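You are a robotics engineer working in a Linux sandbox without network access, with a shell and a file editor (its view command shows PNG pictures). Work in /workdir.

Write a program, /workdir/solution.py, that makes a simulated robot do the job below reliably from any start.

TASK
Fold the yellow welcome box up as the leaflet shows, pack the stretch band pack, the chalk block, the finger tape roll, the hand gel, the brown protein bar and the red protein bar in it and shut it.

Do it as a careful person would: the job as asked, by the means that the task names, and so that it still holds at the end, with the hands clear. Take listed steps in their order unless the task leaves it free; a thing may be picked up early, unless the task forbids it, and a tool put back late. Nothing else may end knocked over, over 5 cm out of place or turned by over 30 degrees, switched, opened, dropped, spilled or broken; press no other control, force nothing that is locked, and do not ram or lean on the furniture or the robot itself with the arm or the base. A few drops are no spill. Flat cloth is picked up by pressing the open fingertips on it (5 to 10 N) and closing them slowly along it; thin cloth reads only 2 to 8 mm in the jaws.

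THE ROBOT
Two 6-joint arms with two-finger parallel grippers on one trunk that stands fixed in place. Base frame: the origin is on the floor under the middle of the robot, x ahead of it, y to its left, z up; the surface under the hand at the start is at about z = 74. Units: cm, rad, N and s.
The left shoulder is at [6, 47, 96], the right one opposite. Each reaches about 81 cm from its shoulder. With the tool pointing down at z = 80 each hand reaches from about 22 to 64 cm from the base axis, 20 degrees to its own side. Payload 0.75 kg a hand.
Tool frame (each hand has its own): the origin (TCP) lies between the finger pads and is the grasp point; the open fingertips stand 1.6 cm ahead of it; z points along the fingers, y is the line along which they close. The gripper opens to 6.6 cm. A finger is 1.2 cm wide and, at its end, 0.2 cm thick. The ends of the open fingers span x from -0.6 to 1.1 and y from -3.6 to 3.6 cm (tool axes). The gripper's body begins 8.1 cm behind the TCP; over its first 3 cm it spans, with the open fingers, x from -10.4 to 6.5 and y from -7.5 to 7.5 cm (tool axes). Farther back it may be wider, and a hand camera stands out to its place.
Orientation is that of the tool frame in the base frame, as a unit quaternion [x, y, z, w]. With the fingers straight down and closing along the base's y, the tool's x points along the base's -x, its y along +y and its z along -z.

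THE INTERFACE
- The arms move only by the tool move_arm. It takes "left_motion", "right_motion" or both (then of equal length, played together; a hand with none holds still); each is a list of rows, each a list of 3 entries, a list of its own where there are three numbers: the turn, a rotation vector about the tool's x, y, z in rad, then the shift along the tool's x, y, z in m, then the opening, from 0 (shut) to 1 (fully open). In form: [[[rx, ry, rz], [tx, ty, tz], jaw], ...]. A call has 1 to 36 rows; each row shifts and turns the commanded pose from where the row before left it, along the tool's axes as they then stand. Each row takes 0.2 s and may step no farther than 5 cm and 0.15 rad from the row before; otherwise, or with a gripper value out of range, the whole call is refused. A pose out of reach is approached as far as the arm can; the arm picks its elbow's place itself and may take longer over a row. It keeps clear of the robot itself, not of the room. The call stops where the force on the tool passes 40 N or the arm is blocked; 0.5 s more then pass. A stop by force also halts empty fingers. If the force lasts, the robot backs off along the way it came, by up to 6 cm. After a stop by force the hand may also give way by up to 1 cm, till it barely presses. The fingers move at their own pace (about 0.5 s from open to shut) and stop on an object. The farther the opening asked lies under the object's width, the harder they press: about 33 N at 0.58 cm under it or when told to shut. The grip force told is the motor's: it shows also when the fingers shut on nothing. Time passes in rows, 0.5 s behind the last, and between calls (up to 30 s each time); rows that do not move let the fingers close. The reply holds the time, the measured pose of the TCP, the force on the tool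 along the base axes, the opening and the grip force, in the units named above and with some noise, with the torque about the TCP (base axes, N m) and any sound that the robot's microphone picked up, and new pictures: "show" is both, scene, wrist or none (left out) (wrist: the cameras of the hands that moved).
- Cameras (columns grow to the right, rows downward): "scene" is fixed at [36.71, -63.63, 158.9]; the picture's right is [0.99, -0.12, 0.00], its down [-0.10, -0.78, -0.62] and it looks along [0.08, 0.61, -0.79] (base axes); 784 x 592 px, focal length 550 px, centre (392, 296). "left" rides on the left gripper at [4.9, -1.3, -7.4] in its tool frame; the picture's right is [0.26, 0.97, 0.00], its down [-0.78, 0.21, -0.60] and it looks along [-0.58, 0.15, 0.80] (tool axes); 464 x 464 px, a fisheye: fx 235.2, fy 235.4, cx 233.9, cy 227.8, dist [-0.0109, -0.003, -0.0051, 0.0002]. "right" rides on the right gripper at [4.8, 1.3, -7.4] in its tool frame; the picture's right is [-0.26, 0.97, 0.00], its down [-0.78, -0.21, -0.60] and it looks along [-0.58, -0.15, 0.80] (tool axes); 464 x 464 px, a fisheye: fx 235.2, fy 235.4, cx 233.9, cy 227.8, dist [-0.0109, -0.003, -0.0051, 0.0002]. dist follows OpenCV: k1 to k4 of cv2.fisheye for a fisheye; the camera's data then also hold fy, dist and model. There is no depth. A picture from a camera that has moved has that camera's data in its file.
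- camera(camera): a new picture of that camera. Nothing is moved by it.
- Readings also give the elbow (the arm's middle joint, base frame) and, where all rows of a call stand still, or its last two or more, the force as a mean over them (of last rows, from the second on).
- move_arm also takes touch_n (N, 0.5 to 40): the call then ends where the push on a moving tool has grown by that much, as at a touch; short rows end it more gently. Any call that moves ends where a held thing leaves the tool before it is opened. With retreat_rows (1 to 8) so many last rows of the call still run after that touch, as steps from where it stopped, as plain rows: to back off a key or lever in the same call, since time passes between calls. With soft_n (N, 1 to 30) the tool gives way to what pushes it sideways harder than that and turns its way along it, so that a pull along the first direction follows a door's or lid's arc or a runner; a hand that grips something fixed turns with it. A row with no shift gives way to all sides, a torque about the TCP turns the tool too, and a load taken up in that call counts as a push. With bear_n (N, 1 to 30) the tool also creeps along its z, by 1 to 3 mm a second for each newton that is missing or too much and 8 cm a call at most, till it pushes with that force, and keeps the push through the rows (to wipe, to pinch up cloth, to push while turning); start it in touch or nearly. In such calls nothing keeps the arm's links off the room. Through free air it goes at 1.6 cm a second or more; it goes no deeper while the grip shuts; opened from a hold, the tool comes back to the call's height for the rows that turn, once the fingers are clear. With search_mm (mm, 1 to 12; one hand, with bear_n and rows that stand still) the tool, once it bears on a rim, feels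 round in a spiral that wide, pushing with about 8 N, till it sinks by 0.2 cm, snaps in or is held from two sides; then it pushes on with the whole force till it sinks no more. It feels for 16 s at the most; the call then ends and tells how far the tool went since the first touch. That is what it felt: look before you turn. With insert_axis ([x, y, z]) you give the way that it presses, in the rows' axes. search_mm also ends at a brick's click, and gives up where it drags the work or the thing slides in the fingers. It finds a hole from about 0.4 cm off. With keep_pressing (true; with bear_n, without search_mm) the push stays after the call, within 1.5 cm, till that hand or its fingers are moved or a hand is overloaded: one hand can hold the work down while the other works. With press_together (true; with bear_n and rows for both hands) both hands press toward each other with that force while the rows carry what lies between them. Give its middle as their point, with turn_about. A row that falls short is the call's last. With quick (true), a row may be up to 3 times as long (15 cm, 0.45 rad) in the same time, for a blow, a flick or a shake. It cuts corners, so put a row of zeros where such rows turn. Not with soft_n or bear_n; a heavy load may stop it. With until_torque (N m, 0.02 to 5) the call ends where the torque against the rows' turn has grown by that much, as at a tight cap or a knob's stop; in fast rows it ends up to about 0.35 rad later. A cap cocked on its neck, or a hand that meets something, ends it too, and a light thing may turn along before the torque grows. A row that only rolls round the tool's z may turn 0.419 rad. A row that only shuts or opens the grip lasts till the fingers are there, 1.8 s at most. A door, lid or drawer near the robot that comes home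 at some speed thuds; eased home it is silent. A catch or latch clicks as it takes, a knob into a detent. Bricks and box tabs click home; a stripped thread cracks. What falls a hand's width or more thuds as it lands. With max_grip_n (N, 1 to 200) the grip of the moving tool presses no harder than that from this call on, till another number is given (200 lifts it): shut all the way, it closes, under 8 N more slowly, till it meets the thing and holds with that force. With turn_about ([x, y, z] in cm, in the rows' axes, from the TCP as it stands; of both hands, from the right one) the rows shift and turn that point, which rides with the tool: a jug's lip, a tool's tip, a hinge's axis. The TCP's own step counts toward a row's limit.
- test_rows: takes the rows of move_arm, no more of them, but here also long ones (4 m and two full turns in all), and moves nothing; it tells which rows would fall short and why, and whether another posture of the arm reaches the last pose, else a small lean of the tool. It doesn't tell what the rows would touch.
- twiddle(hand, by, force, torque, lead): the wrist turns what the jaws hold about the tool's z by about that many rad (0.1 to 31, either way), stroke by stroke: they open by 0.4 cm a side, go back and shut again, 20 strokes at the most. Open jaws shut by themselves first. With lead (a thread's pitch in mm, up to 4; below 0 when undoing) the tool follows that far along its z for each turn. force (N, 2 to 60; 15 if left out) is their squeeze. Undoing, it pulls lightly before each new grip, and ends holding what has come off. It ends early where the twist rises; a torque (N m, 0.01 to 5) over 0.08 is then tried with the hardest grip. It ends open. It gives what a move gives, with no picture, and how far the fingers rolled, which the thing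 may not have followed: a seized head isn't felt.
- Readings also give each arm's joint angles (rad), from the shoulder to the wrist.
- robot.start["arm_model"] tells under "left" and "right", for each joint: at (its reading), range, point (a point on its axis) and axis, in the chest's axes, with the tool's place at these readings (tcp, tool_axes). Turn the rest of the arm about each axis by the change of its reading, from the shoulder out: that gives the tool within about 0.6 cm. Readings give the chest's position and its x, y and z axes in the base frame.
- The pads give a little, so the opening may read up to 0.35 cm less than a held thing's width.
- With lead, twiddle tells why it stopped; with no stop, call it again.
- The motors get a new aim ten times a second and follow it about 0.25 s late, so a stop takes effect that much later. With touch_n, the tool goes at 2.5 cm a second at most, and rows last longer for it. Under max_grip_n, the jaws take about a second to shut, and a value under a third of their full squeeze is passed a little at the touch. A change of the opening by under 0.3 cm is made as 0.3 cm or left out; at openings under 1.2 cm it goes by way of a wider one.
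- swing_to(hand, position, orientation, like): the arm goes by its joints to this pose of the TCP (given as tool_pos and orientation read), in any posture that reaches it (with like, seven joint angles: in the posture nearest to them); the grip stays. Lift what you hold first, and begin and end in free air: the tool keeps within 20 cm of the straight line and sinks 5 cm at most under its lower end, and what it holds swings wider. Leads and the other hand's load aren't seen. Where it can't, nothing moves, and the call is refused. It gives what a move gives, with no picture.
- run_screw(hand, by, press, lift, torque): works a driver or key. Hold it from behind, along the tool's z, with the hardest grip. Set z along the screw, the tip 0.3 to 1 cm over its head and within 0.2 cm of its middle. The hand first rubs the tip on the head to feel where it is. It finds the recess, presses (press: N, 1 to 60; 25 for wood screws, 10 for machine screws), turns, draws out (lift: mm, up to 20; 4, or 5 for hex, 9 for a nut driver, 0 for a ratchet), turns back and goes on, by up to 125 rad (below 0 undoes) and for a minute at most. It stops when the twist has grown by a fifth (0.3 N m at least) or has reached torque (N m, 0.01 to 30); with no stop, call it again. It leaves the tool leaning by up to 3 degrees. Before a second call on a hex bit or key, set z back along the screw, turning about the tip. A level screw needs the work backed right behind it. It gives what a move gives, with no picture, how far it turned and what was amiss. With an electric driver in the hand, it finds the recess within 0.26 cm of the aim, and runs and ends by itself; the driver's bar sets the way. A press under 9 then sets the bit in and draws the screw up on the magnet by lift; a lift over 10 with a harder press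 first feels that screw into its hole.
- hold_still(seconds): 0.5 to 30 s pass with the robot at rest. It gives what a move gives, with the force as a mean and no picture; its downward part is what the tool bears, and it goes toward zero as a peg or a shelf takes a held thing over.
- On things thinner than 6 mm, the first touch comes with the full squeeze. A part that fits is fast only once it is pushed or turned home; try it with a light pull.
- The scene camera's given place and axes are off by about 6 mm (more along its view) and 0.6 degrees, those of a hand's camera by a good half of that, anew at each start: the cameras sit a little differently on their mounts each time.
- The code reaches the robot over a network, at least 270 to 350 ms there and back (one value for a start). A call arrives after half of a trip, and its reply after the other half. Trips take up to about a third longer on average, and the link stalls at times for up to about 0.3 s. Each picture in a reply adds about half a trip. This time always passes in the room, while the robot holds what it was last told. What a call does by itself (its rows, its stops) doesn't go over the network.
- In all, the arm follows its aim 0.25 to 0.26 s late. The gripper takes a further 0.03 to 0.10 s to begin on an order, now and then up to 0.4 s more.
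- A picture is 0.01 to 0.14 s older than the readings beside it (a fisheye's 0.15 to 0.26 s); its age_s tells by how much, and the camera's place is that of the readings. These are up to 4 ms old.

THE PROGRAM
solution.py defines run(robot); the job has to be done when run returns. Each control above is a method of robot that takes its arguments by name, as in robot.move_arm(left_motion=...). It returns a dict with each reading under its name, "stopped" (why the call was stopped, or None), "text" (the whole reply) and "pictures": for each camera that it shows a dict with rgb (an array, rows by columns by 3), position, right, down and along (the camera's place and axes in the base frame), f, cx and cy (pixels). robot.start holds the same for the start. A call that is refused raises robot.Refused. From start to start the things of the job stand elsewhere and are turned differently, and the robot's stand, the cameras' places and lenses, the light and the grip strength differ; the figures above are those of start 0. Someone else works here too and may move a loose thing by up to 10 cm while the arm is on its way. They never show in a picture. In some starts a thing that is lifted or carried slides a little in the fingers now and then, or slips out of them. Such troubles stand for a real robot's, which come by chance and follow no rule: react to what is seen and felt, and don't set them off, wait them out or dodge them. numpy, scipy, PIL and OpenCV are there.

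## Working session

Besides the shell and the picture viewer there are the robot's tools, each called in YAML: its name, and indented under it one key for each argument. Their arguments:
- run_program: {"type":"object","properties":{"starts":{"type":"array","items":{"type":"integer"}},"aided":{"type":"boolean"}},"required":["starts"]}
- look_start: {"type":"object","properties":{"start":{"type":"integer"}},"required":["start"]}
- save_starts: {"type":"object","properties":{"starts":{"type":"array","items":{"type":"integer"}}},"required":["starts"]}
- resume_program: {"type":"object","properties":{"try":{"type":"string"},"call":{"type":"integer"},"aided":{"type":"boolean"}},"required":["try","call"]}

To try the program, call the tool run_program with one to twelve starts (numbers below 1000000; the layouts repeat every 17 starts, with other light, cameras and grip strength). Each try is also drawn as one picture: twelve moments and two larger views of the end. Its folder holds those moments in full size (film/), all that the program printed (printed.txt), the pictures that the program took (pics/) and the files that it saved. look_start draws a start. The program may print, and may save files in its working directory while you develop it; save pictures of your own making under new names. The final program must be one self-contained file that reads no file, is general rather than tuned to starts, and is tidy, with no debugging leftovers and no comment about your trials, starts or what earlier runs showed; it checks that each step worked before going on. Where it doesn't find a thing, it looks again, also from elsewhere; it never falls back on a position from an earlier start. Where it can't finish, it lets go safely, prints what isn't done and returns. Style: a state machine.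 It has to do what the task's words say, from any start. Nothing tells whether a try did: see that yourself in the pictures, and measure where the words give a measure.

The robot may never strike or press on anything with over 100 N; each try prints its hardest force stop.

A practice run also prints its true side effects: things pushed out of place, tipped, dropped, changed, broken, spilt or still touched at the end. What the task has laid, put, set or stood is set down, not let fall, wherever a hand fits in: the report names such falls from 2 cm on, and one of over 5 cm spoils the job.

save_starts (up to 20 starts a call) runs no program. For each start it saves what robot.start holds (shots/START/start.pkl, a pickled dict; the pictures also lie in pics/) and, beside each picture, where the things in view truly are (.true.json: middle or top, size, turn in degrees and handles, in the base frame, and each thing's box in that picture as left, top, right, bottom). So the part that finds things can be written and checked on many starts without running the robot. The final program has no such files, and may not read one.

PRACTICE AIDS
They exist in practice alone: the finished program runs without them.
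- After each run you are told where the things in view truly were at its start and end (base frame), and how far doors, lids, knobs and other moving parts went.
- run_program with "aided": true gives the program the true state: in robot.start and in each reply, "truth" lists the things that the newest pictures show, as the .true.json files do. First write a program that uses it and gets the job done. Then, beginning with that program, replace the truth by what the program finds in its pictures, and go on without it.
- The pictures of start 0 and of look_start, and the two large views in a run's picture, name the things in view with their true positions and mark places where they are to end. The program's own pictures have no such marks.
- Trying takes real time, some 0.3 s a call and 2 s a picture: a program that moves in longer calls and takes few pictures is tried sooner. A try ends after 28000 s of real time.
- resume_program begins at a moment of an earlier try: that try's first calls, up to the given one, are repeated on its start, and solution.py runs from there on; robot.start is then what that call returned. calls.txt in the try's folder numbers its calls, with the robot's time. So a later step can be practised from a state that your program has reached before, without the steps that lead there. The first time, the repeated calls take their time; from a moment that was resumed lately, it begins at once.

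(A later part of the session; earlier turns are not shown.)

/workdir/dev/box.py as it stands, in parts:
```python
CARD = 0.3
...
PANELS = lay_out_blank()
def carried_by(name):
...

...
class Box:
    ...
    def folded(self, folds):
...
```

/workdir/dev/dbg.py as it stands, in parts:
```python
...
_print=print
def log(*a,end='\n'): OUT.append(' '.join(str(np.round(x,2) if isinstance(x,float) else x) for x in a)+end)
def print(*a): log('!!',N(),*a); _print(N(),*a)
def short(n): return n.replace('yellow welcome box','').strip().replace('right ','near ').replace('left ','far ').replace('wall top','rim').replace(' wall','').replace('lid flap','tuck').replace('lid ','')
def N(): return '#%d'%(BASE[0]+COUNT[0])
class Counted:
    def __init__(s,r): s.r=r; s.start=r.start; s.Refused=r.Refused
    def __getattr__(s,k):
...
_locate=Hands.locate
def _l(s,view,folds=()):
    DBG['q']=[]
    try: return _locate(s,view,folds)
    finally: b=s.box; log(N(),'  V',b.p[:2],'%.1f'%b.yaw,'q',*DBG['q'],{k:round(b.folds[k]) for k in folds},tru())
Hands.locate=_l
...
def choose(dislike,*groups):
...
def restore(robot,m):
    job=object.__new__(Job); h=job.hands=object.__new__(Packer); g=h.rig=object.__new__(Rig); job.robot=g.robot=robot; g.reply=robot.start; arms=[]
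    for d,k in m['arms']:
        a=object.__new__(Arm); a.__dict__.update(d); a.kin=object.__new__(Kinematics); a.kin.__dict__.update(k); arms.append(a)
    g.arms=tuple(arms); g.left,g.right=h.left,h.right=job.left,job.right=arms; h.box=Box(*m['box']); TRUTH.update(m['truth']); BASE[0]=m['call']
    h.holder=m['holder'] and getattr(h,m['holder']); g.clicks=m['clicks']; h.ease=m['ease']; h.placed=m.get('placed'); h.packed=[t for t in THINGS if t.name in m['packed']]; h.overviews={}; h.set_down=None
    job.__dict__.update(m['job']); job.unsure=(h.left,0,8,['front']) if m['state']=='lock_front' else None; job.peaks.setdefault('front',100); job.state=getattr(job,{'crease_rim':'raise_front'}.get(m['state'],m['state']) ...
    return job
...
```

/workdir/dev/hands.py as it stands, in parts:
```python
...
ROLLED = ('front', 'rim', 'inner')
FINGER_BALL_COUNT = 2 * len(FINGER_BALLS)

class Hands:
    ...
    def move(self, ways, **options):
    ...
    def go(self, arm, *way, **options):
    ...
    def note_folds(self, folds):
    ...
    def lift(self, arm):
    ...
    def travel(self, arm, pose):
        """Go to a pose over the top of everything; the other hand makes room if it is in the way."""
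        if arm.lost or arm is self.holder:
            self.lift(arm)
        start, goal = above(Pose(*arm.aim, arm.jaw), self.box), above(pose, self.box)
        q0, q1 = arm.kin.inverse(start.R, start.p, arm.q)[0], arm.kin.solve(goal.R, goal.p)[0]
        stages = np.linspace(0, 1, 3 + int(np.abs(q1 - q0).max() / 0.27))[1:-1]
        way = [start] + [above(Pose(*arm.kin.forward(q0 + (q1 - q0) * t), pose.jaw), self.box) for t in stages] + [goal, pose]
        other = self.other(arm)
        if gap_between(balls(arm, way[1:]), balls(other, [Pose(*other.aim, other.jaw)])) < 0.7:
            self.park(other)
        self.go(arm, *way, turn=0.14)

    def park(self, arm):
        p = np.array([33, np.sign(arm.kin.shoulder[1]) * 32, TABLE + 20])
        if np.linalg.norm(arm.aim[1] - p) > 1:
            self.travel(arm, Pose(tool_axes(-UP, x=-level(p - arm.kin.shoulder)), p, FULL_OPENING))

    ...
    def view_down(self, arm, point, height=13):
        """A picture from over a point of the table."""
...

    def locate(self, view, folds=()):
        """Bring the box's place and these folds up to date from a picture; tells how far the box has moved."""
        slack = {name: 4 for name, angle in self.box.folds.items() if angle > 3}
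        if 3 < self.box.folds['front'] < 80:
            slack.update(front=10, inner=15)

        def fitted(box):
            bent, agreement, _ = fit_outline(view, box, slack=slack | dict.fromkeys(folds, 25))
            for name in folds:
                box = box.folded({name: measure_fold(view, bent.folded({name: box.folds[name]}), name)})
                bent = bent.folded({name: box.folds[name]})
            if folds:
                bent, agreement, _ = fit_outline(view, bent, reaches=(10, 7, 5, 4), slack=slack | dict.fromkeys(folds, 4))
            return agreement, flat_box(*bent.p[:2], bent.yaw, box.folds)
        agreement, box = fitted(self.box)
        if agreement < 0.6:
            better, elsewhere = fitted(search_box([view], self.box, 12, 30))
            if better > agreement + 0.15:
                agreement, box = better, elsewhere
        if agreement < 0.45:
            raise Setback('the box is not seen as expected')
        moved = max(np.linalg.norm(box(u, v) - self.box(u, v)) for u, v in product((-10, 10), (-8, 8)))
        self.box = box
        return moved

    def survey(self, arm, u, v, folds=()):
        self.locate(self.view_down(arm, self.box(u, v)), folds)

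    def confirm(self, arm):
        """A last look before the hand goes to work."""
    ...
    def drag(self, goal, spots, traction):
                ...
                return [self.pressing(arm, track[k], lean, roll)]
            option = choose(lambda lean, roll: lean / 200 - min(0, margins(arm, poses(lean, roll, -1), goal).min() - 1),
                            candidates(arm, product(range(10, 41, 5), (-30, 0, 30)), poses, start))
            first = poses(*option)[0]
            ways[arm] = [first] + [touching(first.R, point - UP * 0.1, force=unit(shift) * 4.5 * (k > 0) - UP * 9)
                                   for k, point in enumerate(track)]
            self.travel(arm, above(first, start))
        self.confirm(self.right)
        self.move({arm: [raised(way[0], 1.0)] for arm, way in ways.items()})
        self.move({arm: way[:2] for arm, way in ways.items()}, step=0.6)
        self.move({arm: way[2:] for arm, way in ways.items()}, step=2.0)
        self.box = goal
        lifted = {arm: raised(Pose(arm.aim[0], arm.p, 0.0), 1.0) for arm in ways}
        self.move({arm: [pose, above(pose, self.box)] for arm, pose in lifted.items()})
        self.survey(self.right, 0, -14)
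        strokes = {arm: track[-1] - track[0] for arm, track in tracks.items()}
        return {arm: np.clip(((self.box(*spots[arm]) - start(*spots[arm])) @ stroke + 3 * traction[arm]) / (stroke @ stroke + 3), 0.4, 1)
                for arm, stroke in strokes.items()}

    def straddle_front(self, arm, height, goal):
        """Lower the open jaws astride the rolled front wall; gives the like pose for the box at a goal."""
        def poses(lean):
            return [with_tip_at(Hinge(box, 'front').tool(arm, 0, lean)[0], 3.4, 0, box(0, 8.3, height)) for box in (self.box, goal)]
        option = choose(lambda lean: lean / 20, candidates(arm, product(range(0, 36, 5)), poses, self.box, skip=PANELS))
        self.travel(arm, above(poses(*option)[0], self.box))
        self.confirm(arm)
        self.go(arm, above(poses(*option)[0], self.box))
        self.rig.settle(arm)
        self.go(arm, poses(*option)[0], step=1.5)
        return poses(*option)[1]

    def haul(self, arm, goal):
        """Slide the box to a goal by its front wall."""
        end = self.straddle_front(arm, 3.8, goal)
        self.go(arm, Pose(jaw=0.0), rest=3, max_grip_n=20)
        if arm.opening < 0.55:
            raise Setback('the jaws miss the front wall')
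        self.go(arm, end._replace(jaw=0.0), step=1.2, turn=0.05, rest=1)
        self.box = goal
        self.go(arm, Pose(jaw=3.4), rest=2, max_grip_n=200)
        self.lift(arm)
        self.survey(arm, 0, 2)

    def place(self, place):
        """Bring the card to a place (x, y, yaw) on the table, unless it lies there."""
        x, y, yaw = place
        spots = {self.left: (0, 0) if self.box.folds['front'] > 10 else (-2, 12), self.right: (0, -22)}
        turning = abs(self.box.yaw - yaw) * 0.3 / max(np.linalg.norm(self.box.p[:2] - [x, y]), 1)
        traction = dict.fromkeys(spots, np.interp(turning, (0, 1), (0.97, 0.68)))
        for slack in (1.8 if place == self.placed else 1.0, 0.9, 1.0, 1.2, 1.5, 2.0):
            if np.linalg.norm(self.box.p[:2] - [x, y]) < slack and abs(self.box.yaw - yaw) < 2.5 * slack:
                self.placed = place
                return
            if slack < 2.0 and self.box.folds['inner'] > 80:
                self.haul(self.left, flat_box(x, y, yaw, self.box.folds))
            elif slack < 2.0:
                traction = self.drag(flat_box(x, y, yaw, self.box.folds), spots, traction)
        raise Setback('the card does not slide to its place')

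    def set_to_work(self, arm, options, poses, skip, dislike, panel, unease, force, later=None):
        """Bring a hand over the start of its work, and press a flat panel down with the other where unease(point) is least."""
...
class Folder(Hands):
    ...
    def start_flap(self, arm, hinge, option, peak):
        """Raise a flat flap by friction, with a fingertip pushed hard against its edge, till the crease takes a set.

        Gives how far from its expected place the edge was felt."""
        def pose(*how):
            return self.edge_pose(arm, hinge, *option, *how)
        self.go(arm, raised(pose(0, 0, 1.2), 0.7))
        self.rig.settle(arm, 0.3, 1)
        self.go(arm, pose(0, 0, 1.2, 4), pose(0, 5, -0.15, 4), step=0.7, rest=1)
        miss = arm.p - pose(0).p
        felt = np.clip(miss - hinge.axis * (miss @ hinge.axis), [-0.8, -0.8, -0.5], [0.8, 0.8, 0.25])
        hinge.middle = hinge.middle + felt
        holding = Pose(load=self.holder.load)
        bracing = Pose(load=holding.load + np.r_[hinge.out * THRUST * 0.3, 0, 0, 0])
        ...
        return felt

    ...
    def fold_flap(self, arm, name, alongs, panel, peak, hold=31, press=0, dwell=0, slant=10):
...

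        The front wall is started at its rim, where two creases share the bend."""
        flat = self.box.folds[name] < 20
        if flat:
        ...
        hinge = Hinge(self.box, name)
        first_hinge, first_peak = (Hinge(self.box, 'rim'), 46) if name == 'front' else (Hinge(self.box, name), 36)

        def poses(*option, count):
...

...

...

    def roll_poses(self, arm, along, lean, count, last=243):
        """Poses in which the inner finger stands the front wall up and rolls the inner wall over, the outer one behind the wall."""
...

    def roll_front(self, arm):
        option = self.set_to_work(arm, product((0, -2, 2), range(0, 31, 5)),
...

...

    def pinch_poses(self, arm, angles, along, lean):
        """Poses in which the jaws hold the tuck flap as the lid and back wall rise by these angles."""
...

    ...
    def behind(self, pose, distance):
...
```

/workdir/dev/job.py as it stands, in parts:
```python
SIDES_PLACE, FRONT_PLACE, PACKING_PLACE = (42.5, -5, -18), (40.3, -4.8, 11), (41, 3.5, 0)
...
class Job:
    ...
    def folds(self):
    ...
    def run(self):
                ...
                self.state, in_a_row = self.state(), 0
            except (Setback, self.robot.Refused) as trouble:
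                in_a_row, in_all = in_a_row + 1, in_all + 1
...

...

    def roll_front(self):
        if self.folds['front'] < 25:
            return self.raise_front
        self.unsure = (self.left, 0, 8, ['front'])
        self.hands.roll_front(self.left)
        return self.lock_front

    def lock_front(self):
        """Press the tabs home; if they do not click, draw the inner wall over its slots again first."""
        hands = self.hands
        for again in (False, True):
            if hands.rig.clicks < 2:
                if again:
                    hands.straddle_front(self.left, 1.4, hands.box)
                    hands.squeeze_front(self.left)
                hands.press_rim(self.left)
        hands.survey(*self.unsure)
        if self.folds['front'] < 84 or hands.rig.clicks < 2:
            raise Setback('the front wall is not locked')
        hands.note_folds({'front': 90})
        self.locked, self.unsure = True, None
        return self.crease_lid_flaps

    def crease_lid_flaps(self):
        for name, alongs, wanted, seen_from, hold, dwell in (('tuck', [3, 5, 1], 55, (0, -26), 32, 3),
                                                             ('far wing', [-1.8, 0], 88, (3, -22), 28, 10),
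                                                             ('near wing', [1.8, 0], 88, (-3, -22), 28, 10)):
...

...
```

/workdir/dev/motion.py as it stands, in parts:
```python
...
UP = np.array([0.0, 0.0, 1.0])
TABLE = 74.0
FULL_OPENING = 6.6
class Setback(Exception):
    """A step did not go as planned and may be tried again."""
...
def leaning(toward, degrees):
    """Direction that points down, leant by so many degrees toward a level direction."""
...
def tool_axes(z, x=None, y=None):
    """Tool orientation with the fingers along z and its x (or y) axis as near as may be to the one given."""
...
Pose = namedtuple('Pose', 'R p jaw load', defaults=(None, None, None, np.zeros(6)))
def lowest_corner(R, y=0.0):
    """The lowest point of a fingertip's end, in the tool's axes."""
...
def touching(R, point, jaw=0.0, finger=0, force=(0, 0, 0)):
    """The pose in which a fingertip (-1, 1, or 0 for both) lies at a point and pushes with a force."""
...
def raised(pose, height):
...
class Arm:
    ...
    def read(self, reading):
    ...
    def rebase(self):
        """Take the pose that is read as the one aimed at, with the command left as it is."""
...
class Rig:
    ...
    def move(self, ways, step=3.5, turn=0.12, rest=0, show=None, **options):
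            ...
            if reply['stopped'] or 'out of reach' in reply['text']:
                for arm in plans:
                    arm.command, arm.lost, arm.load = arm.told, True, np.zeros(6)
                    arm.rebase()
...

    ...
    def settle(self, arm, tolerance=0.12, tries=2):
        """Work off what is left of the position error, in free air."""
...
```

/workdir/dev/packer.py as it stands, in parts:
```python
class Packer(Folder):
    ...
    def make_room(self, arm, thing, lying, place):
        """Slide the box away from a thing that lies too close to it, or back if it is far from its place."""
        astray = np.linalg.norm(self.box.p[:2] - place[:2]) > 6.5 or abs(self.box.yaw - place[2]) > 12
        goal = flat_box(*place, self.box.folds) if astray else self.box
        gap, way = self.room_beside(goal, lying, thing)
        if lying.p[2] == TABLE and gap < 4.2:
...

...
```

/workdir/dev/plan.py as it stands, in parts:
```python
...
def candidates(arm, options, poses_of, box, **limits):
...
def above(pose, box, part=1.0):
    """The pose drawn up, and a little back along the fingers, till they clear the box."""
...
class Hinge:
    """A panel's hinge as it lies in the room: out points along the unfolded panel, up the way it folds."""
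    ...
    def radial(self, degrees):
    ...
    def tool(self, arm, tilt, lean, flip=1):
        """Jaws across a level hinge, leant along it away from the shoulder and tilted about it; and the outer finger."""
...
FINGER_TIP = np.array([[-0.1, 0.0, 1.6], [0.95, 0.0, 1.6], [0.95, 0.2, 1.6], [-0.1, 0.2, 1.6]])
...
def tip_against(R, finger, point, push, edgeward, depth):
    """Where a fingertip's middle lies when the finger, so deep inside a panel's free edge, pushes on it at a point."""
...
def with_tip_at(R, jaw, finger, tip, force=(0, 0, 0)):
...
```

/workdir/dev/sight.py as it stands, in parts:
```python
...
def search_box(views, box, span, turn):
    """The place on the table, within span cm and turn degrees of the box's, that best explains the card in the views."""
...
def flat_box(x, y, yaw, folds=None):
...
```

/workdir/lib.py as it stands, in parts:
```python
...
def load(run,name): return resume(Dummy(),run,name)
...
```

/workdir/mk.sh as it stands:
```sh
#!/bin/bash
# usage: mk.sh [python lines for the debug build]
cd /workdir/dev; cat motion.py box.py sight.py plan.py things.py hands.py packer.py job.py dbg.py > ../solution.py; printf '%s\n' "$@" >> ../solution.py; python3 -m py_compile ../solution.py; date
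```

```bash
cd /workdir && cat lib.py; cp dev/hands.py dev/hands_old6.py; python3 - <<'EOF'
import re
p='dev/hands.py'; s=open(p).read()
def rep(a,b,n=1):
    global s
    assert s.count(a)>=1,a
    s=s.replace(a,b)
rep("flat = self.box.folds[name] < 20","flat = bool(self.box.folds[name] < 20)")
rep("""        self.go(arm, *way, turn=0.14)

    def park""","""        self.go(arm, *way, turn=0.14)
        if np.linalg.norm(arm.p - pose.p) > 1.6:
            arm.lost = True
            raise Setback(f'the {arm.name} hand is not where it was sent')

    def park""")
rep("""        self.go(arm, raised(pose(0, 0, 1.2), 0.7))
        self.rig.settle(arm, 0.3, 1)
        self.go(arm, pose(0, 0, 1.2, 4), pose(0, 5, -0.15, 4), step=0.7, rest=1)
        miss = arm.p - pose(0).p
        felt = np.clip(miss - hinge.axis * (miss @ hinge.axis), [-0.8, -0.8, -0.5], [0.8, 0.8, 0.25])
        hinge.middle = hinge.middle + felt
""","""        self.go(arm, raised(pose(0, 0, 1.0), 0.7))
        self.rig.settle(arm, 0.3, 1)
        self.go(arm, pose(0, 0, 1.0, 4), step=0.7, rest=1)
        felt = UP * np.clip(arm.p[2] - arm.aim[1][2], -0.5, 0.25)
        hinge.middle = hinge.middle + felt
        self.go(arm, pose(0, 5, -0.1, 1.5), step=0.6, rest=1)
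        farther = hinge.out * np.clip((arm.p - pose(0).p) @ hinge.out, -0.4, 0.3)
        hinge.middle, felt = hinge.middle + farther, felt + farther
""")
rep("""        self.move({arm: [raised(way[0], 1.0)] for arm, way in ways.items()})
        self.move({arm: way[:2] for arm, way in ways.items()}, step=0.6)
        self.move({arm: way[2:] for arm, way in ways.items()}, step=2.0)
""","""        self.move({arm: [raised(way[0], 1.0)] for arm, way in ways.items()})
        self.move({arm: way[:2] for arm, way in ways.items()}, step=0.6)
        self.move({arm: [pose._replace(p=pose.p + UP * np.clip(arm.p[2] - way[0].p[2], -0.3, 0.3)) for pose in way[2:]]
                   for arm, way in ways.items()}, step=2.0)
""")
a=s.index("    def roll_poses"); b=s.index("    def pinch_poses")
s=s[:a]+'''    def roll_pose(self, arm, along, lean, total):
        """The inner finger stands the front wall up and rolls the inner wall over, the outer one behind the wall."""
        front, rest = Hinge(self.box, 'front'), self.box.folds['front']
        box = self.box.folded({'front': min(total, 91), 'rim': np.clip(total - 91, 0, 90), 'inner': max(total - 181, 0)})
        hinge, angle = Hinge(box, 'inner'), box.folds['inner']
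        R, outer = front.tool(arm, -np.interp(total, (45, 110), (30, 0)), lean)
        radius = np.interp(total, (70, 100, 150, 200), (3.7, 2.7, 2.7, 3.7))
        point, push = hinge.point(along, radius, angle, CARD / 2), hinge.radial(angle + 90)
        tip = tip_against(R, -outer, point, push, hinge.radial(angle), 1.6 * (total < 130))
        span = (front.middle - tip) @ front.out + np.interp(total, (170, 215), (1.3, 0.25))
        force = (-front.out * np.interp(total, (min(rest, 85), 91, 110, 150, 190), (0, 3, 5, 3, 0))
                 - UP * np.interp(total, (91, 120, 180, 205), (0, 6, 8, 10)))
        return with_tip_at(R, np.clip(span, 0, FULL_OPENING), -outer, tip, force)

    def stand_up_poses(self, arm, along, lean):
        """Poses in which the outer finger stands up a front wall that has been rolled once and has sprung open."""
        front, poses = Hinge(self.box, 'front'), []
        for angle, tilt, jaw in ((32, 45, 6.6), (50, 45, 6.6), (65, 40, 6.6), (80, 30, 6.0), (91, 25, 4.9), (91, 12, 4.7)):
            R, outer = front.tool(arm, -tilt, lean)
            poses.append(with_tip_at(R, jaw, outer, front.point(along, 4.3, angle, 0.3), front.radial(angle + 90) * 3 * (angle > 50)))
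        return poses

    def roll_front(self, arm):
        """Roll the front wall over the ears and clamp it; the other hand presses on its rim till the tabs are in their slots."""
        def poses(along, lean, count):
            if self.box.folds['inner'] > 45:
                return self.stand_up_poses(arm, along, lean)
            return [self.roll_pose(arm, along, lean, total) for total in np.linspace(self.box.folds['front'] - 8, 190, count + 3)]
        option = self.set_to_work(arm, product((3, 2, 4), range(0, 16, 5)), poses, carried_by('front'),
                                  lambda along, lean: abs(along - 3) / 10 + lean / 20, 'base',
                                  lambda point, along, _: abs((point - self.box(along, 0)) @ self.box.R[:, 0]) / 8, 31)
        other = self.other(arm)
        way, last = poses(*option, count=16), [self.roll_pose(arm, *option, total) for total in np.linspace(199, 243, 6)]
        press = self.rim_pose(other, (-8.5, -7.5), candidates(arm, [()], lambda: last[-1:], self.box, skip=PANELS))
        self.go(arm, way[0])
        self.go(arm, *way[1:], step=0.9)
        self.lift(other)
        self.go(other, self.behind(raised(press, 5), 14))
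        self.rig.go(arm, *last, step=0.9)
        closed = self.clamp_front(arm)
        if closed:
            self.go(other, raised(press, 5))
            self.press(other, press, 25)
        self.rig.go(arm, Pose(), Pose(jaw=FULL_OPENING), rest=1, max_grip_n=200)
        self.note_folds(ROLLED_UP)
        if closed:
            self.rig.go(other, raised(press, 5), self.behind(raised(press, 8), 14))
        self.lift(arm)

    def clamp_front(self, arm):
        """With the jaws astride the front wall: squeeze the inner wall upright and keep it so with a light grip."""
        hinge = Hinge(self.box, 'front')
        for _ in range(4):
            arm.rebase()
            tip = arm.p + arm.R[:, 2] * 1.6
            p = arm.p + hinge.out * ((hinge.middle - tip) @ hinge.out - 0.33) + UP * (TABLE + 1.3 - tip[2])
            self.rig.go(arm, Pose(p=p, jaw=0.0), rest=5, step=0.3, max_grip_n=200)
            arm.rebase()
            closed = arm.opening < 1.0
            self.rig.go(arm, Pose(load=np.r_[-UP * 12, 0, 0, 0]), rest=4, max_grip_n=9)
            if closed:
                return arm.opening > 0.55
        return False

    def rim_pose(self, arm, alongs, *others):
        """A pose in which the shut fingertips lie across the rim of the front wall."""
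        def poses(along, lean):
            R = tool_axes(leaning(self.box.R[:, 0], lean), x=self.box.R[:, 1] * np.sign(arm.kin.shoulder[1]))
            return [touching(R, self.box(along, 8.1, 5.85))]
        option = choose(lambda along, lean: alongs.index(along) / 10 + lean / 40,
                        candidates(arm, product(alongs, range(0, 36, 5)), poses, self.box.folded(ROLLED_UP), skip=ROLLED_UP), *others)
        return poses(*option)[0]

    def press(self, arm, pose, force):
        self.go(arm, raised(pose, 1.2))
        self.rig.settle(arm)
        self.rig.go(arm, pose, touching(pose.R, pose.p + pose.R @ lowest_corner(pose.R), force=-UP * force), step=0.5, rest=3)

    def press_rim(self, arm):
        pose = self.rim_pose(arm, (0,))
        self.travel(arm, above(pose, self.box))
        self.confirm(arm)
        self.press(arm, self.rim_pose(arm, (0,)), 22)
        self.lift(arm)

'''+s[b:]
rep("""FINGER_BALL_COUNT""","""ROLLED_UP = dict.fromkeys(ROLLED + ('near side', 'far side', 'near front ear', 'far front ear'), 90.0)
SPRUNG_OPEN = {**ROLLED_UP, 'front': 50.0, 'rim': 42.0, 'inner': 62.0}
FINGER_BALL_COUNT""")
rep("""    def locate(self, view, folds=()):
        \"\"\"Bring the box's place and these folds up to date from a picture; tells how far the box has moved.\"\"\"
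        slack = {name: 4 for name, angle in self.box.folds.items() if angle > 3}
        if 3 < self.box.folds['front'] < 80:
            slack.update(front=10, inner=15)

        def fitted(box):
""","""    def locate(self, view, folds=(), shapes=({},)):
        \"\"\"Bring the box's place and these folds up to date from a picture; tells how far the box has moved.

        Where the box may have one of several shapes, the one that fits best is taken.\"\"\"
        def fitted(box):
            slack = {name: 4 for name, angle in box.folds.items() if angle > 3}
            if 3 < box.folds['front'] < 80:
                slack.update(front=10, inner=15)
""")
rep("""        agreement, box = fitted(self.box)
        if agreement < 0.6:
            better, elsewhere = fitted(search_box([view], self.box, 12, 30))
""","""
        def rating(fit):
            return fit[0] - np.linalg.norm(fit[1].p - self.box.p) / 20
        agreement, box = max((fitted(self.box.folded(shape)) for shape in shapes), key=rating)
        if agreement < 0.6:
            better, elsewhere = max((fitted(search_box([view], self.box.folded(shape), 12, 30)) for shape in shapes), key=rating)
""")
rep("""    def survey(self, arm, u, v, folds=()):
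        self.locate(self.view_down(arm, self.box(u, v)), folds)""","""    def survey(self, arm, u, v, folds=(), shapes=({},)):
        self.locate(self.view_down(arm, self.box(u, v)), folds, shapes)""")
a=s.index("    def straddle_front"); b=s.index("    def place(self")
s=s[:a]+'''    def haul(self, arm, goal):
        """Slide the box to a goal, with the jaws astride its front wall."""
        def poses(lean):
            return [with_tip_at(Hinge(box, 'front').tool(arm, 0, lean)[0], 3.4, 0, box(0, 8.3, 3.8)) for box in (self.box, goal)]
        option = choose(lambda lean: lean / 20, candidates(arm, product(range(0, 36, 5)), poses, self.box, skip=PANELS))
        self.travel(arm, above(poses(*option)[0], self.box))
        self.confirm(arm)
        start, end = poses(*option)
        self.go(arm, above(start, self.box))
        self.rig.settle(arm)
        self.go(arm, start, step=1.5)
        self.go(arm, Pose(jaw=0.0), rest=3, max_grip_n=20)
        if arm.opening < 0.55:
            raise Setback('the jaws miss the front wall')
        self.go(arm, end._replace(jaw=0.0), step=1.2, turn=0.05, rest=1)
        self.box = goal
        self.go(arm, Pose(jaw=3.4), rest=2, max_grip_n=200)
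        self.lift(arm)
        self.survey(arm, 0, 2)

'''+s[b:]
open(p,'w').write(s)

p='dev/motion.py'; s=open(p).read()
rep("""                for arm in plans:
                    arm.command, arm.lost""","""                for arm in self.arms if 'force' in str(reply['stopped']) else plans:
                    arm.command, arm.lost""")
open(p,'w').write(s)

p='dev/job.py'; s=open(p).read()
a=s.index("    def roll_front"); b=s.index("    def crease_lid_flaps")
s=s[:a]+'''    def roll_front(self):
        if self.folds['front'] < 25:
            return self.raise_front
        if self.folds['front'] < 80:
            self.unsure = (self.left, 0, 6, ['front'], [dict(self.folds), ROLLED_UP, SPRUNG_OPEN])
            self.hands.place(FRONT_PLACE)
            self.hands.roll_front(self.left)
            self.hands.survey(*self.unsure)
            if self.folds['front'] < 80:
                raise Setback('the front wall springs open again')
        return self.lock_front

    def lock_front(self):
        """The tabs click home in their slots; if they have not yet, the rim is pressed again."""
        hands = self.hands
        if self.folds['front'] < 80:
            return self.roll_front
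        hands.note_folds(ROLLED_UP)
        if hands.rig.clicks < 2:
            hands.press_rim(self.left)
        if hands.rig.clicks < 2:
            raise Setback('the front wall is not locked')
        self.locked, self.unsure = True, None
        return self.crease_lid_flaps

'''+s[b:]
rep("except (Setback, self.robot.Refused) as trouble:","except (Setback, self.robot.Refused, ValueError, cv2.error) as trouble:")
open(p,'w').write(s)

p='dev/dbg.py'; s=open(p).read()
rep("def _l(s,view,folds=()):","def _l(s,view,folds=(),shapes=({},)):")
rep("_locate(s,view,folds)","_locate(s,view,folds,shapes)")
rep("{k:round(b.folds[k]) for k in folds}","{k:round(b.folds[k]) for k in list(folds)+['inner']*(len(shapes)>1)}")
rep("job.unsure=(h.left,0,8,['front']) if m['state']=='lock_front' else None","job.unsure=None")
rep("def print(*a): log('!!',N(),*a); _print(N(),*a)","""def print(*a):
    import sys
    e=sys.exc_info()[1]
    log('!!',N(),*a); _print(N(),*a)
    if isinstance(e,(ValueError,cv2.error)): log(traceback.format_exc()); _print('EXC',traceback.format_exc()[-600:])""")
open(p,'w').write(s)
EOF
grep -h "stopped in row" runs/07*/dbg.txt | head -0; python3 - <<'EOF'
import pickle
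L=pickle.load(open('/workdir/runs/072_start127/log.pkl','rb'))
for r in L[1:]:
    if r['n'] in (244,245,246): print(r['n'], r['stopped'], r['left_tool_pos'], r['left_wrist_force'], r['right_tool_pos'])
EOF
./mk.sh "RESUME=('072_start120','roll_front')" "STOP_AT='crease_lid_flaps'" "SHOW_IN=('roll_front',)"
```

```text
import pickle,sys,numpy as np
exec(open('solution.py').read())
class Dummy:
    start={}
    class Refused(Exception): pass
def load(run,name): return resume(Dummy(),run,name)
class Done(Exception): pass
def choose(dislike,*groups):
    v=_choose(dislike,*groups); k=0; sp=[]; team=[]
    for g in groups:
        n=len(g[0].option); team+=[c for c in g if list(c.option)==v[k:k+n]][:1]; k+=n
    raise Done(v,[margins(c.arm,c.poses,c.box,**c.limits) for c in team],[c.spare for c in team],[gap_between(a.body,b.body)-1.5 for a,b in combinations(team,2)])
def probe(h,place,f):
    h.box=flat_box(*place,h.box.folds)
    t=time.time()
    try: f()
    except Done as d: v,m,sp,g=d.args; return '%.1f'%min(sp+g)+' '+str(v)+' '+' '.join(str(np.round(x,1)) for x in m)+' gap %s %.0fs'%(np.round(g,1),time.time()-t)
    except Setback: return 'none %.0fs'%(time.time()-t)
244 None [45.33, -7.75, 75.96] [0.9, 0.5, 26.8] [31.98, -14.1, 77.52]
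245 stopped in row 5 (right hand): the force on the tool passed its limit at 40 N (the readings are from after the stop); the commanded pose is now the measured one [45.35, -7.75, 76.02] [-2.0, 2.8, 2.7] [32.29, -13.99, 76.66]
246 None [45.38, -7.8, 76.06] [1.1, -2.0, 0.5] [31.53, -16.33, 85.23]
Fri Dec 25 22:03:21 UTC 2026
```

resume_program:
  try: "072_start120"
  call: 177
  aided: true

```text
start 120: the program ran to its end; ended at 643 s after 76 calls; force stops 2, the hardest at 44 N; side effects: none; picture: runs/073_start120/film.png
truly, at the start (base frame, cm): yellow welcome box middle [39.5, -3.4, 74.1], turned -168.0 degrees; stretch band pack middle [46.1, 37.8, 75.0], turned -4.0 degrees; yellow welcome box inside top [39.6, -3.6, 74.3], turned -168.0 degrees; chalk block middle [45.5, 25.7, 75.1], turned -115.0 degrees; finger tape roll middle [57.6, 28.9, 75.2], turned -113.0 degrees; hand gel middle [54.5, 21.0, 75.0], turned 3.0 degrees; brown protein bar middle [34.0, 22.1, 74.9], turned 14.0 degrees; red protein bar middle [34.3, 32.2, 74.9], turned -16.0 degrees; yellow welcome box right side middle [26.4, -6.3, 74.1], turned to 0.0 degrees (shut 90.0, open 0.0); yellow welcome box right front ear middle [24.0, 4.7, 74.1], turned to -0.0 degrees (shut 90.0, open 0.0); yellow welcome box front wall middle [37.1, 7.8, 74.1], turned to -0.0 degrees (shut 90.0, open 0.0); yellow welcome box wall top middle [36.5, 10.8, 74.1], turned to -0.0 degrees (shut 90.0, open 0.0); yellow welcome box right back ear middle [28.8, -17.3, 74.1], turned to 0.0 degrees (shut 90.0, open 0.0); yellow welcome box inner wall middle [35.8, 13.7, 74.1], turned to -0.0 degrees (shut 90.0, open 0.0); yellow welcome box back wall middle [42.0, -14.6, 74.1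], turned to -0.0 degrees (shut 90.0, open 0.0); small yellow plate middle [56.5, 40.5, 78.6], turned 0.0 degrees
truly, at the end (base frame, cm): yellow welcome box middle [45.6, -16.3, 74.1], turned -163.0 degrees; stretch band pack middle [46.1, 37.8, 75.0], turned -4.0 degrees; yellow welcome box inside top [45.6, -16.5, 74.3], turned -163.0 degrees; chalk block middle [45.5, 25.7, 75.1], turned -115.0 degrees; finger tape roll middle [57.6, 28.9, 75.2], turned -113.0 degrees; hand gel middle [54.5, 21.0, 75.0], turned 3.0 degrees; brown protein bar middle [34.0, 22.1, 74.9], turned 14.0 degrees; red protein bar middle [34.3, 32.2, 74.9], turned -16.0 degrees; yellow welcome box right back ear middle [40.4, -26.6, 77.1], turned to 88.6 degrees (shut 90.0, open 0.0); yellow welcome box right side middle [35.2, -19.5, 76.9], turned to 86.0 degrees (shut 90.0, open 0.0); yellow welcome box right lid wing middle [40.3, -41.6, 74.2], turned to 1.0 degrees (shut 90.0, open 0.0); yellow welcome box back wall middle [48.9, -27.2, 74.1], turned to 0.0 degrees (shut 90.0, open 0.0); star collar middle [45.5, 46.0, 74.9], turned -56.0 degrees; dumbbell bar middle [36.5, 52.0, 76.1], turned 89.0 degrees; yellow welcome box lid middle [52.0, -37.7, 74.1], turned to -0.0 degrees (shut 90.0, open 0.0); small yellow plate middle [56.5, 40.5, 78.6], turned 0.0 degrees
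truly, parts that move: yellow welcome box right side turns from 90 (shut) to 0 (open) degrees: 0 at the start, 0 to 144 on the way, 86 at the end; yellow welcome box right front ear turns from 90 (shut) to 0 (open) degrees: -0 at the start, -21.3 to 150.1 on the way, 89.5 at the end; yellow welcome box front wall turns from 90 (shut) to 0 (open) degrees: -0 at the start, -0.1 to 90.8 on the way, 49 at the end; yellow welcome box wall top turns from 90 (shut) to 0 (open) degrees: -0 at the start, -0 to 61.2 on the way, 34.6 at the end; yellow welcome box right back ear turns from 90 (shut) to 0 (open) degrees: 0 at the start, -21.3 to 150.4 on the way, 88.6 at the end; yellow welcome box inner wall turns from 90 (shut) to 0 (open) degrees: -0 at the start, -0 to 120.8 on the way, 71.3 at the end; yellow welcome box back wall turns from 90 (shut) to 0 (open) degrees: -0 at the start, -1.3 to 0.3 on the way, 0 at the end; yellow welcome box right lid wing turns from 90 (shut) to 0 (open) degrees: 0 at the start, 0 to 1 on the way, 1 at the end
#188 STOP stopped in row 6 (left hand): the held thing left the tool; the commanded pose is now the measured one
#195 ached as far as the arm can: row 6 (row 6: the arm would meet the robot's body; short by 1.0 cm and 0.017 rad)
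#201 roll_front: the front wall springs open again
#223 ached as far as the arm can: row 6 (row 6: the arm would meet the robot's body; short by 0.8 cm and 0.017 rad)
#228 roll_front: the front wall springs open again
#239 STOP stopped in row 4 (left hand): the force on the tool passed its limit at 44 N (the readings are from after the stop); the commanded
#239 roll_front: an arm was stopped
#245 roll_front: a place is out of reach
#249 roll_front: a place is out of reach
#251 Not done: the box is not folded up; the stretch band pack is not packed; the chalk block is not packed; the finger tape roll is not packed; the hand gel is not packed; the brown protein bar is not packed; the red protein bar is not packed; the lid is not shut
```

```bash
cd /workdir && cut -c1-210 runs/073_start120/dbg.txt | grep -v set_to_work.r | head -64
```

```text
== MARK roll_front #177 t=468
#177   choose set_to_work [2, 0, 32, 22, 0, 15] [1.61 1.55] 0.9s
#183   V [40.29 -4.03] 11.2 q 0.97 {} T 40.2 -4.0 12/0 fbe=89 fs=85 inner=20 nbe=90 ns=86 rim=2
#183   choose rim_pose [-8.5, 30] [-0.27  2.12] 0.0s
#184 roll_front l d [ 0.18 -0.05  0.23] F [-4.  4.  2.] op 0.00 T 40.2 -4.0 12/0 fbe=89 ffe=88 fs=85 front=38 inner=20 nbe=90 rim=2
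#185 roll_front l d [-0.47  0.14 -0.74] F [-6.  6.  6.] op 5.10 T 40.2 -4.0 12/0 fbe=89 ffe=94 front=91 inner=68 nbe=90 nfe=95 rim=53
#187 roll_front r d [-0.07  0.09 -0.06] F [0. 3. 2.] op 0.00 T 40.2 -4.0 12/0 fbe=89 fs=85 front=91 inner=69 nbe=90 ns=86 rim=54
!! #188 STOP stopped in row 6 (left hand): the held thing left the tool; the commanded pose is now the measured one
#188 roll_front l d [0. 0. 0.] F [ 3. -4.  1.] op 2.73 T 40.1 -3.5 11/0 fbe=89 fs=87 front=89 inner=104 nbe=89 ns=87 rim=53
#189 clamp_front l d [ 0.11 -0.38  0.43] F [ 5. -7.  4.] op 0.81 T 40.2 -4.2 11/0 fbe=89 fs=88 front=90 inner=120 nbe=89 ns=88 rim=59
#190 clamp_front l d [-0.01  0.02 -0.01] F [ 3. -5. 10.] op 0.84 T 40.2 -4.2 11/0 fbe=89 fs=88 front=90 inner=119 nbe=89 ns=88 rim=60
#191 roll_front r d [-0.25 -0.05  0.63] F [-1. -9.  1.] op 0.00 T 40.2 -4.2 11/0 fbe=89 fs=88 front=90 inner=119 nfe=90 ns=88 rim=61
#192 press r d [-0.11  0.21  0.68] F [1. 2. 3.] op 0.00 T 40.2 -4.2 11/0 fbe=89 fs=88 front=90 inner=119 nfe=90 ns=88 rim=61
!! #195 ached as far as the arm can: row 6 (row 6: the arm would meet the robot's body; short by 1.0 cm and 0.017 rad)
#195 press r d [0. 0. 0.] F [ 0.  1. 14.] op 0.00 T 40.2 -4.2 11/0 fbe=89 fs=88 front=90 inner=118 nbe=89 nfe=90 ns=88 rim=61
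#196 roll_front l d [-0.01  0.09 -0.07] F [-0. -0.  0.] op 6.61 T 40.2 -4.2 11/0 fbe=89 fs=87 front=89 inner=88 nbe=89 nfe=90 ns=87 rim=59
#197 roll_front r d [-0.21 -0.44 -0.77] F [ 2.  7. -1.] op 0.00 T 40.2 -4.1 13/0 fbe=89 ffe=88 fs=85 front=57 inner=70 nbe=89 ns=86 rim=34
#201   V [40.54 -4.41] 12.0 q 0.74 0.75 0.7 0.81 0.95 0.97 {'front': 52, 'inner': 62} T 40.4 -4.4 12/0 fbe=89 ffe=88 fs=85 front=52 inner=70 nbe=89 ns=86 rim=34
!! #201 roll_front: the front wall springs open again
#206   V [40.59 -4.52] 12.0 q 0.77 0.74 0.54 0.79 0.87 0.89 {'front': 50, 'inner': 62} T 40.4 -4.4 12/0 fbe=89 ffe=88 fs=85 front=52 inner=70 nbe=89 ns=86 rim=34
== MARK roll_front2 #206 t=537
#206   choose set_to_work [2, 0, 32, 10, -90, 0] [1.95 1.49] 0.4s
#211   V [40.85 -4.84] 12.1 q 0.87 {} T 40.5 -4.4 12/0 fbe=89 ffe=88 fs=85 front=52 inner=70 nbe=89 rim=34
#211   choose rim_pose [-8.5, 30] [-0.07  1.56] 0.0s
#212 roll_front l d [ 0.04 -0.13  0.01] F [-5.  3.  4.] op 6.61 T 40.5 -4.4 12/0 fbe=89 ffe=88 fs=85 front=53 inner=74 nbe=89 ns=86 rim=36
#213 roll_front l d [0.07 0.22 0.02] F [-8. 15.  2.] op 4.73 T 40.5 -4.4 12/0 fbe=89 ffe=96 fs=84 front=91 inner=70 nbe=89 rim=34
#215 roll_front r d [-0.13  0.36  0.  ] F [ 4.  7. -3.] op 0.00 T 40.4 -6.3 12/0 ffe=88 fs=84 front=78 inner=74 nbe=89 ns=86 rim=36
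#216 roll_front l d [-0.57  0.62 -1.61] F [ 6. -9. -3.] op 2.73 T 39.7 -4.0 12/0 fbe=88 fs=89 front=89 inner=109 nbe=89 ns=89 rim=50
#217 clamp_front l d [ 0.37 -0.05  0.73] F [-0. -1. -4.] op 0.81 T 40.2 -4.9 12/1 back=-1 fbe=88 fs=89 front=90 inner=121 nbe=89 ns=89 rim=59
#218 clamp_front l d [-0.14  0.11 -0.01] F [ 2. -4.  0.] op 0.81 T 40.1 -4.8 12/1 back=-1 fbe=88 fs=89 front=90 inner=120 nbe=89 ns=89 rim=59
#219 roll_front r d [-0.31 -0.04  0.22] F [-2. -7.  1.] op 0.00 T 40.1 -4.7 12/1 fbe=88 fs=89 front=90 inner=120 nbe=89 nfe=90 ns=89 rim=60
#220 press r d [-0.19  0.02  0.3 ] F [-1.  2.  3.] op 0.00 T 40.1 -4.6 12/1 fbe=88 fs=89 front=90 inner=120 nbe=89 ns=89 rim=60
!! #223 ached as far as the arm can: row 6 (row 6: the arm would meet the robot's body; short by 0.8 cm and 0.017 rad)
#223 press r d [0. 0. 0.] F [-2.  2. 21.] op 0.00 T 40.5 -4.3 12/5 fbe=88 fs=89 front=90 inner=119 nbe=89 nfe=90 ns=89 rim=61
#224 roll_front l d [0.39 0.01 0.5 ] F [ 5. -5. -3.] op 6.58 T 40.3 -4.2 13/0 fbe=88 fs=89 front=90 inner=76 nfe=90 ns=89 rim=59
#225 roll_front r d [-0.45 -0.85 -1.71] F [ 2.  6. -2.] op 0.00 T 40.5 -5.3 16/0 fbe=88 ffe=88 fs=85 front=58 inner=71 nbe=89 ns=86 rim=34
#228   V [40.72 -5.32] 15.2 q 0.9 0.88 0.75 0.78 0.9 0.88 {'front': 52, 'inner': 62} T 40.7 -5.4 16/0 fbe=88 ffe=88 fs=85 front=52 inner=71 nbe=89 ns=86 rim=34
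!! #228 roll_front: the front wall springs open again
#233   V [40.74 -5.37] 15.2 q 0.94 0.91 0.79 0.81 0.94 0.91 {'front': 52, 'inner': 62} T 40.7 -5.4 16/0 fbe=88 ffe=88 fs=85 front=52 inner=71 nbe=89 ns=86 rim=34
== MARK roll_front3 #233 t=597
#233   choose drag [15, -30] [-0.2] 0.0s
#234   choose drag [10, -30] [3.74] 0.0s
#237   V [40.53 -5.64] 15.6 q 0.84 {} T 40.7 -5.4 16/0 fbe=88 nbe=89 ns=86 nw=1
#238 drag l d [ 1.68 -0.61  4.46] F [-6. 13. 24.] op 0.00 r d [ 0.05 -0.24 -0.05] F [-3. -1.  2.] op 0.00 T 45.4 -16.1 17/1 back=-1 fbe=88 ffe=84 front=51 inner=75 nbe=89 nfe=88 rim=40
!! #239 STOP stopped in row 4 (left hand): the force on the tool passed its limit at 44 N (the readings are from after the stop); the commanded
#239 drag l d [0. 0. 0.] F [-2.  4.  2.] op 0.00 r d [0. 0. 0.] F [-2. -1.  2.] op 0.00 T 45.6 -16.3 17/0 fbe=88 ffe=89 front=50 inner=75 nbe=89 nfe=92 rim=45
!! #239 roll_front: an arm was stopped
#245   V [ 45.32 -15.13] 16.9 q 0.04 0.04 0.03 0.04 0.04 0.04 0.87 0.88 0.82 0.86 0.8 0.87 {'front': 72, 'inner': 90} T 45.6 -16.3 17/0 fbe=88 ffe=89 front=49 inner=71 nbe=89 nfe=90 rim=35
== MARK roll_front4 #245 t=624
!! #245 roll_front: a place is out of reach
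#249   V [ 45.3  -16.06] 16.5 q 0.49 0.67 0.61 0.69 0.8 0.85 {'front': 53, 'inner': 62} T 45.6 -16.3 17/0 fbe=88 ffe=89 front=49 inner=71 nbe=89 nfe=90 rim=35
== MARK roll_front5 #249 t=632
!! #249 roll_front: a place is out of reach
== MARK give_up #251 t=636
!! #251 Not done: the box is not folded up; the stretch band pack is not packed; the chalk block is not packed; the finger tape roll is not packed; the hand gel is not packed; the brown protein bar is not packe
```

```bash
cd /workdir && python3 - <<'EOF'
p='dev/hands.py'; s=open(p).read()
def rep(a,b,n=1):
    global s
    assert s.count(a)>=1,a
    s=s.replace(a,b)
rep("""        radius = np.interp(total, (70, 100, 150, 200), (3.7, 2.7, 2.7, 3.7))
""","""        radius = np.interp(total, (50, 90, 190), (3.7, 1.6, 3.8))
""")
rep("""        tip = tip_against(R, -outer, point, push, hinge.radial(angle), 1.6 * (total < 130))
""","""        tip = tip_against(R, -outer, point, push, hinge.radial(angle), 1.6 * (total < 100))
""")
rep("""        force = (-front.out * np.interp(total, (min(rest, 85), 91, 110, 150, 190), (0, 3, 5, 3, 0))
                 - UP * np.interp(total, (91, 120, 180, 205), (0, 6, 8, 10)))
""","""        force = (-front.out * np.interp(total, (min(rest, 85), 91, 115, 150, 180, 205), (0, 3, 9, 8, 4, 0))
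                 - UP * np.interp(total, (110, 150, 180, 205), (0, 5, 8, 10)))
""")
rep("""for total in np.linspace(self.box.folds['front'] - 8, 190, count + 3)]""","""for total in np.linspace(self.box.folds['front'] - 8, 190, count + 3)]""")
rep("""product((3, 2, 4), range(0, 16, 5)), poses, carried_by('front'),
                                  lambda along, lean: abs(along - 3) / 10 + lean / 20, 'base',""","""product((4, 3), range(0, 16, 5)), poses, carried_by('front'),
                                  lambda along, lean: lean / 20 - along, 'base',""")
rep("""        self.go(arm, *way[1:], step=0.9)
        self.lift(other)
        self.go(other, self.behind(raised(press, 5), 14))
        self.rig.go(arm, *last, step=0.9)
""","""        self.go(arm, *way[1:], *last[:2], step=0.9)
        self.lift(other)
        self.go(other, self.behind(raised(press, 5), 10))
        self.rig.go(arm, *last[2:], step=0.9)
""")
rep("self.behind(raised(press, 8), 14))","self.behind(raised(press, 8), 10))")
rep("""        \"\"\"A pose in which the shut fingertips lie across the rim of the front wall.\"\"\"
        def poses(along, lean):
            R = tool_axes(leaning(self.box.R[:, 0], lean), x=self.box.R[:, 1] * np.sign(arm.kin.shoulder[1]))
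            return [touching(R, self.box(along, 8.1, 5.85))]
        option = choose(lambda along, lean: alongs.index(along) / 10 + lean / 40,
""","""        \"\"\"A pose in which the shut fingertips lie across the rim of the front wall.\"\"\"
        away = -self.box.R[:, 1] * np.sign(arm.kin.shoulder[1])

        def poses(along, lean):
            R = tool_axes(leaning(away, lean), x=-away)
            return [Pose(R, self.box(along, 8.1, 5.85) - R @ (FINGER_TIP.mean(0) * [1, 0, 1]), 0.0)]
        option = choose(lambda along, lean: alongs.index(along) / 10 + lean / 20,
""")
rep("""        self.rig.go(arm, pose, touching(pose.R, pose.p + pose.R @ lowest_corner(pose.R), force=-UP * force), step=0.5, rest=3)""",
"""        self.rig.go(arm, pose, with_tip_at(pose.R, 0.0, 0, pose.p + pose.R @ (FINGER_TIP.mean(0) * [1, 0, 1]), -UP * force), step=0.5, rest=3)""")
rep("""        spots = {self.left: (0, 0) if self.box.folds['front'] > 10 else (-2, 12), self.right: (0, -22)}""",
"""        spots = {self.left: (0, -5 * (self.box.folds['inner'] > 45)) if self.box.folds['front'] > 10 else (-2, 12), self.right: (0, -22)}""")
rep("""    def place(self, place):""","""    def lies_near(self, place, slack):
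        return np.linalg.norm(self.box.p[:2] - place[:2]) < slack and abs(self.box.yaw - place[2]) < 2.5 * slack

    def place(self, place):""")
rep("""            if np.linalg.norm(self.box.p[:2] - [x, y]) < slack and abs(self.box.yaw - yaw) < 2.5 * slack:""","""            if self.lies_near(place, slack):""")
rep("(Hinge(self.box, 'rim'), 46)","(Hinge(self.box, 'rim'), 43)")
open(p,'w').write(s)
p='dev/job.py'; s=open(p).read()
rep("""            self.hands.place(FRONT_PLACE)
            self.hands.roll_front""","""            if not self.hands.lies_near(FRONT_PLACE, 3.5):
                self.hands.place(FRONT_PLACE)
            self.hands.roll_front""")
open(p,'w').write(s)
p='dev/packer.py'; s=open(p).read()
rep("""        astray = np.linalg.norm(self.box.p[:2] - place[:2]) > 6.5 or abs(self.box.yaw - place[2]) > 12
        goal = flat_box(*place, self.box.folds) if astray else self.box
""","""        goal = self.box if self.lies_near(place, 6.0) else flat_box(*place, self.box.folds)
""")
open(p,'w').write(s)
EOF
./mk.sh "RESUME=('072_start120','roll_front')" "STOP_AT='crease_lid_flaps'" "SHOW_IN=('roll_front',)" "TRIES=1"
```

```text
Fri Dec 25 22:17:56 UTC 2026
```

resume_program:
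  try: "072_start120"
  call: 177
  aided: true

```text
start 120: the program ran to its end; ended at 496 s after 10 calls; force stops 0; side effects: none; picture: runs/074_start120/film.png
truly, at the start (base frame, cm): yellow welcome box middle [39.5, -3.4, 74.1], turned -168.0 degrees; stretch band pack middle [46.1, 37.8, 75.0], turned -4.0 degrees; yellow welcome box inside top [39.6, -3.6, 74.3], turned -168.0 degrees; chalk block middle [45.5, 25.7, 75.1], turned -115.0 degrees; finger tape roll middle [57.6, 28.9, 75.2], turned -113.0 degrees; hand gel middle [54.5, 21.0, 75.0], turned 3.0 degrees; brown protein bar middle [34.0, 22.1, 74.9], turned 14.0 degrees; red protein bar middle [34.3, 32.2, 74.9], turned -16.0 degrees; yellow welcome box right side middle [26.4, -6.3, 74.1], turned to 0.0 degrees (shut 90.0, open 0.0); yellow welcome box right front ear middle [24.0, 4.7, 74.1], turned to -0.0 degrees (shut 90.0, open 0.0); yellow welcome box front wall middle [37.1, 7.8, 74.1], turned to -0.0 degrees (shut 90.0, open 0.0); yellow welcome box wall top middle [36.5, 10.8, 74.1], turned to -0.0 degrees (shut 90.0, open 0.0); yellow welcome box right back ear middle [28.8, -17.3, 74.1], turned to 0.0 degrees (shut 90.0, open 0.0); yellow welcome box inner wall middle [35.8, 13.7, 74.1], turned to -0.0 degrees (shut 90.0, open 0.0); yellow welcome box back wall middle [42.0, -14.6, 74.1], turned to -0.0 degrees (shut 90.0, open 0.0); small yellow plate middle [56.5, 40.5, 78.6], turned 0.0 degrees
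truly, at the end (base frame, cm): yellow welcome box middle [40.3, -4.0, 74.1], turned -168.0 degrees; stretch band pack middle [46.1, 37.8, 75.0], turned -4.0 degrees; yellow welcome box inside top [40.3, -4.1, 74.3], turned -168.0 degrees; chalk block middle [45.5, 25.7, 75.1], turned -115.0 degrees; finger tape roll middle [57.6, 28.9, 75.2], turned -113.0 degrees; hand gel middle [54.5, 21.0, 75.0], turned 3.0 degrees; brown protein bar middle [34.0, 22.1, 74.9], turned 14.0 degrees; red protein bar middle [34.3, 32.2, 74.9], turned -16.0 degrees; yellow welcome box right lid wing middle [32.7, -28.7, 74.2], turned to 0.5 degrees (shut 90.0, open 0.0); yellow welcome box lid middle [44.8, -25.8, 74.2], turned to -0.1 degrees (shut 90.0, open 0.0); yellow welcome box lid flap middle [46.9, -36.1, 74.2], turned to 0.4 degrees (shut 90.0, open 0.0); yellow welcome box right back ear middle [34.2, -13.7, 77.1], turned to 89.5 degrees (shut 90.0, open 0.0); yellow welcome box inner wall middle [37.3, 10.6, 80.3], turned to 20.0 degrees (shut 90.0, open 0.0); star collar middle [45.5, 46.0, 74.9], turned -56.0 degrees; dumbbell bar middle [36.5, 52.0, 76.1], turned 89.0 degrees; yellow welcome box back wall middle [42.6, -15.2, 74.2], turned to 0.1 degrees (shut 90.0, open 0.0)
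truly, parts that move: yellow welcome box right side turns from 90 (shut) to 0 (open) degrees: 0 at the start, 0 to 86 on the way, 86 at the end; yellow welcome box right front ear turns from 90 (shut) to 0 (open) degrees: -0 at the start, -0 to -0 on the way, -0 at the end; yellow welcome box front wall turns from 90 (shut) to 0 (open) degrees: -0 at the start, -0 to 38.7 on the way, 37.7 at the end; yellow welcome box wall top turns from 90 (shut) to 0 (open) degrees: -0 at the start, -0 to 2.1 on the way, 2.1 at the end; yellow welcome box right back ear turns from 90 (shut) to 0 (open) degrees: 0 at the start, 0 to 89.5 on the way, 89.5 at the end; yellow welcome box inner wall turns from 90 (shut) to 0 (open) degrees: -0 at the start, -0 to 20.1 on the way, 20 at the end; yellow welcome box back wall turns from 90 (shut) to 0 (open) degrees: -0 at the start, -0 to 0.1 on the way, 0.1 at the end; yellow welcome box left back ear turns from 90 (shut) to 0 (open) degrees: 89.1 at the start, 89 to 89.1 on the way, 89 at the end
#183 roll_front: a place is out of reach
#185 Not done: the box is not folded up; the stretch band pack is not packed; the chalk block is not packed; the finger tape roll is not packed; the hand gel is not packed; the brown protein bar is not packed; the red protein bar is not packed; the lid is not shut
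```

```bash
cd /workdir && cut -c1-210 runs/074_start120/dbg.txt | grep -v set_to_work.r | head -34
```

```text
== MARK roll_front #177 t=468
#177   choose set_to_work [4, 5, 32, 22, 0, 15] [1.58 1.55] 1.5s
#183   V [40.32 -4.05] 11.0 q 0.97 {} T 40.2 -4.0 12/0 fbe=89 fs=85 inner=20 nbe=90 ns=86 rim=2
!! #183 roll_front: a place is out of reach
== MARK give_up #185 t=490
!! #185 Not done: the box is not folded up; the stretch band pack is not packed; the chalk block is not packed; the finger tape roll is not packed; the hand gel is not packed; the brown protein bar is not packe
```

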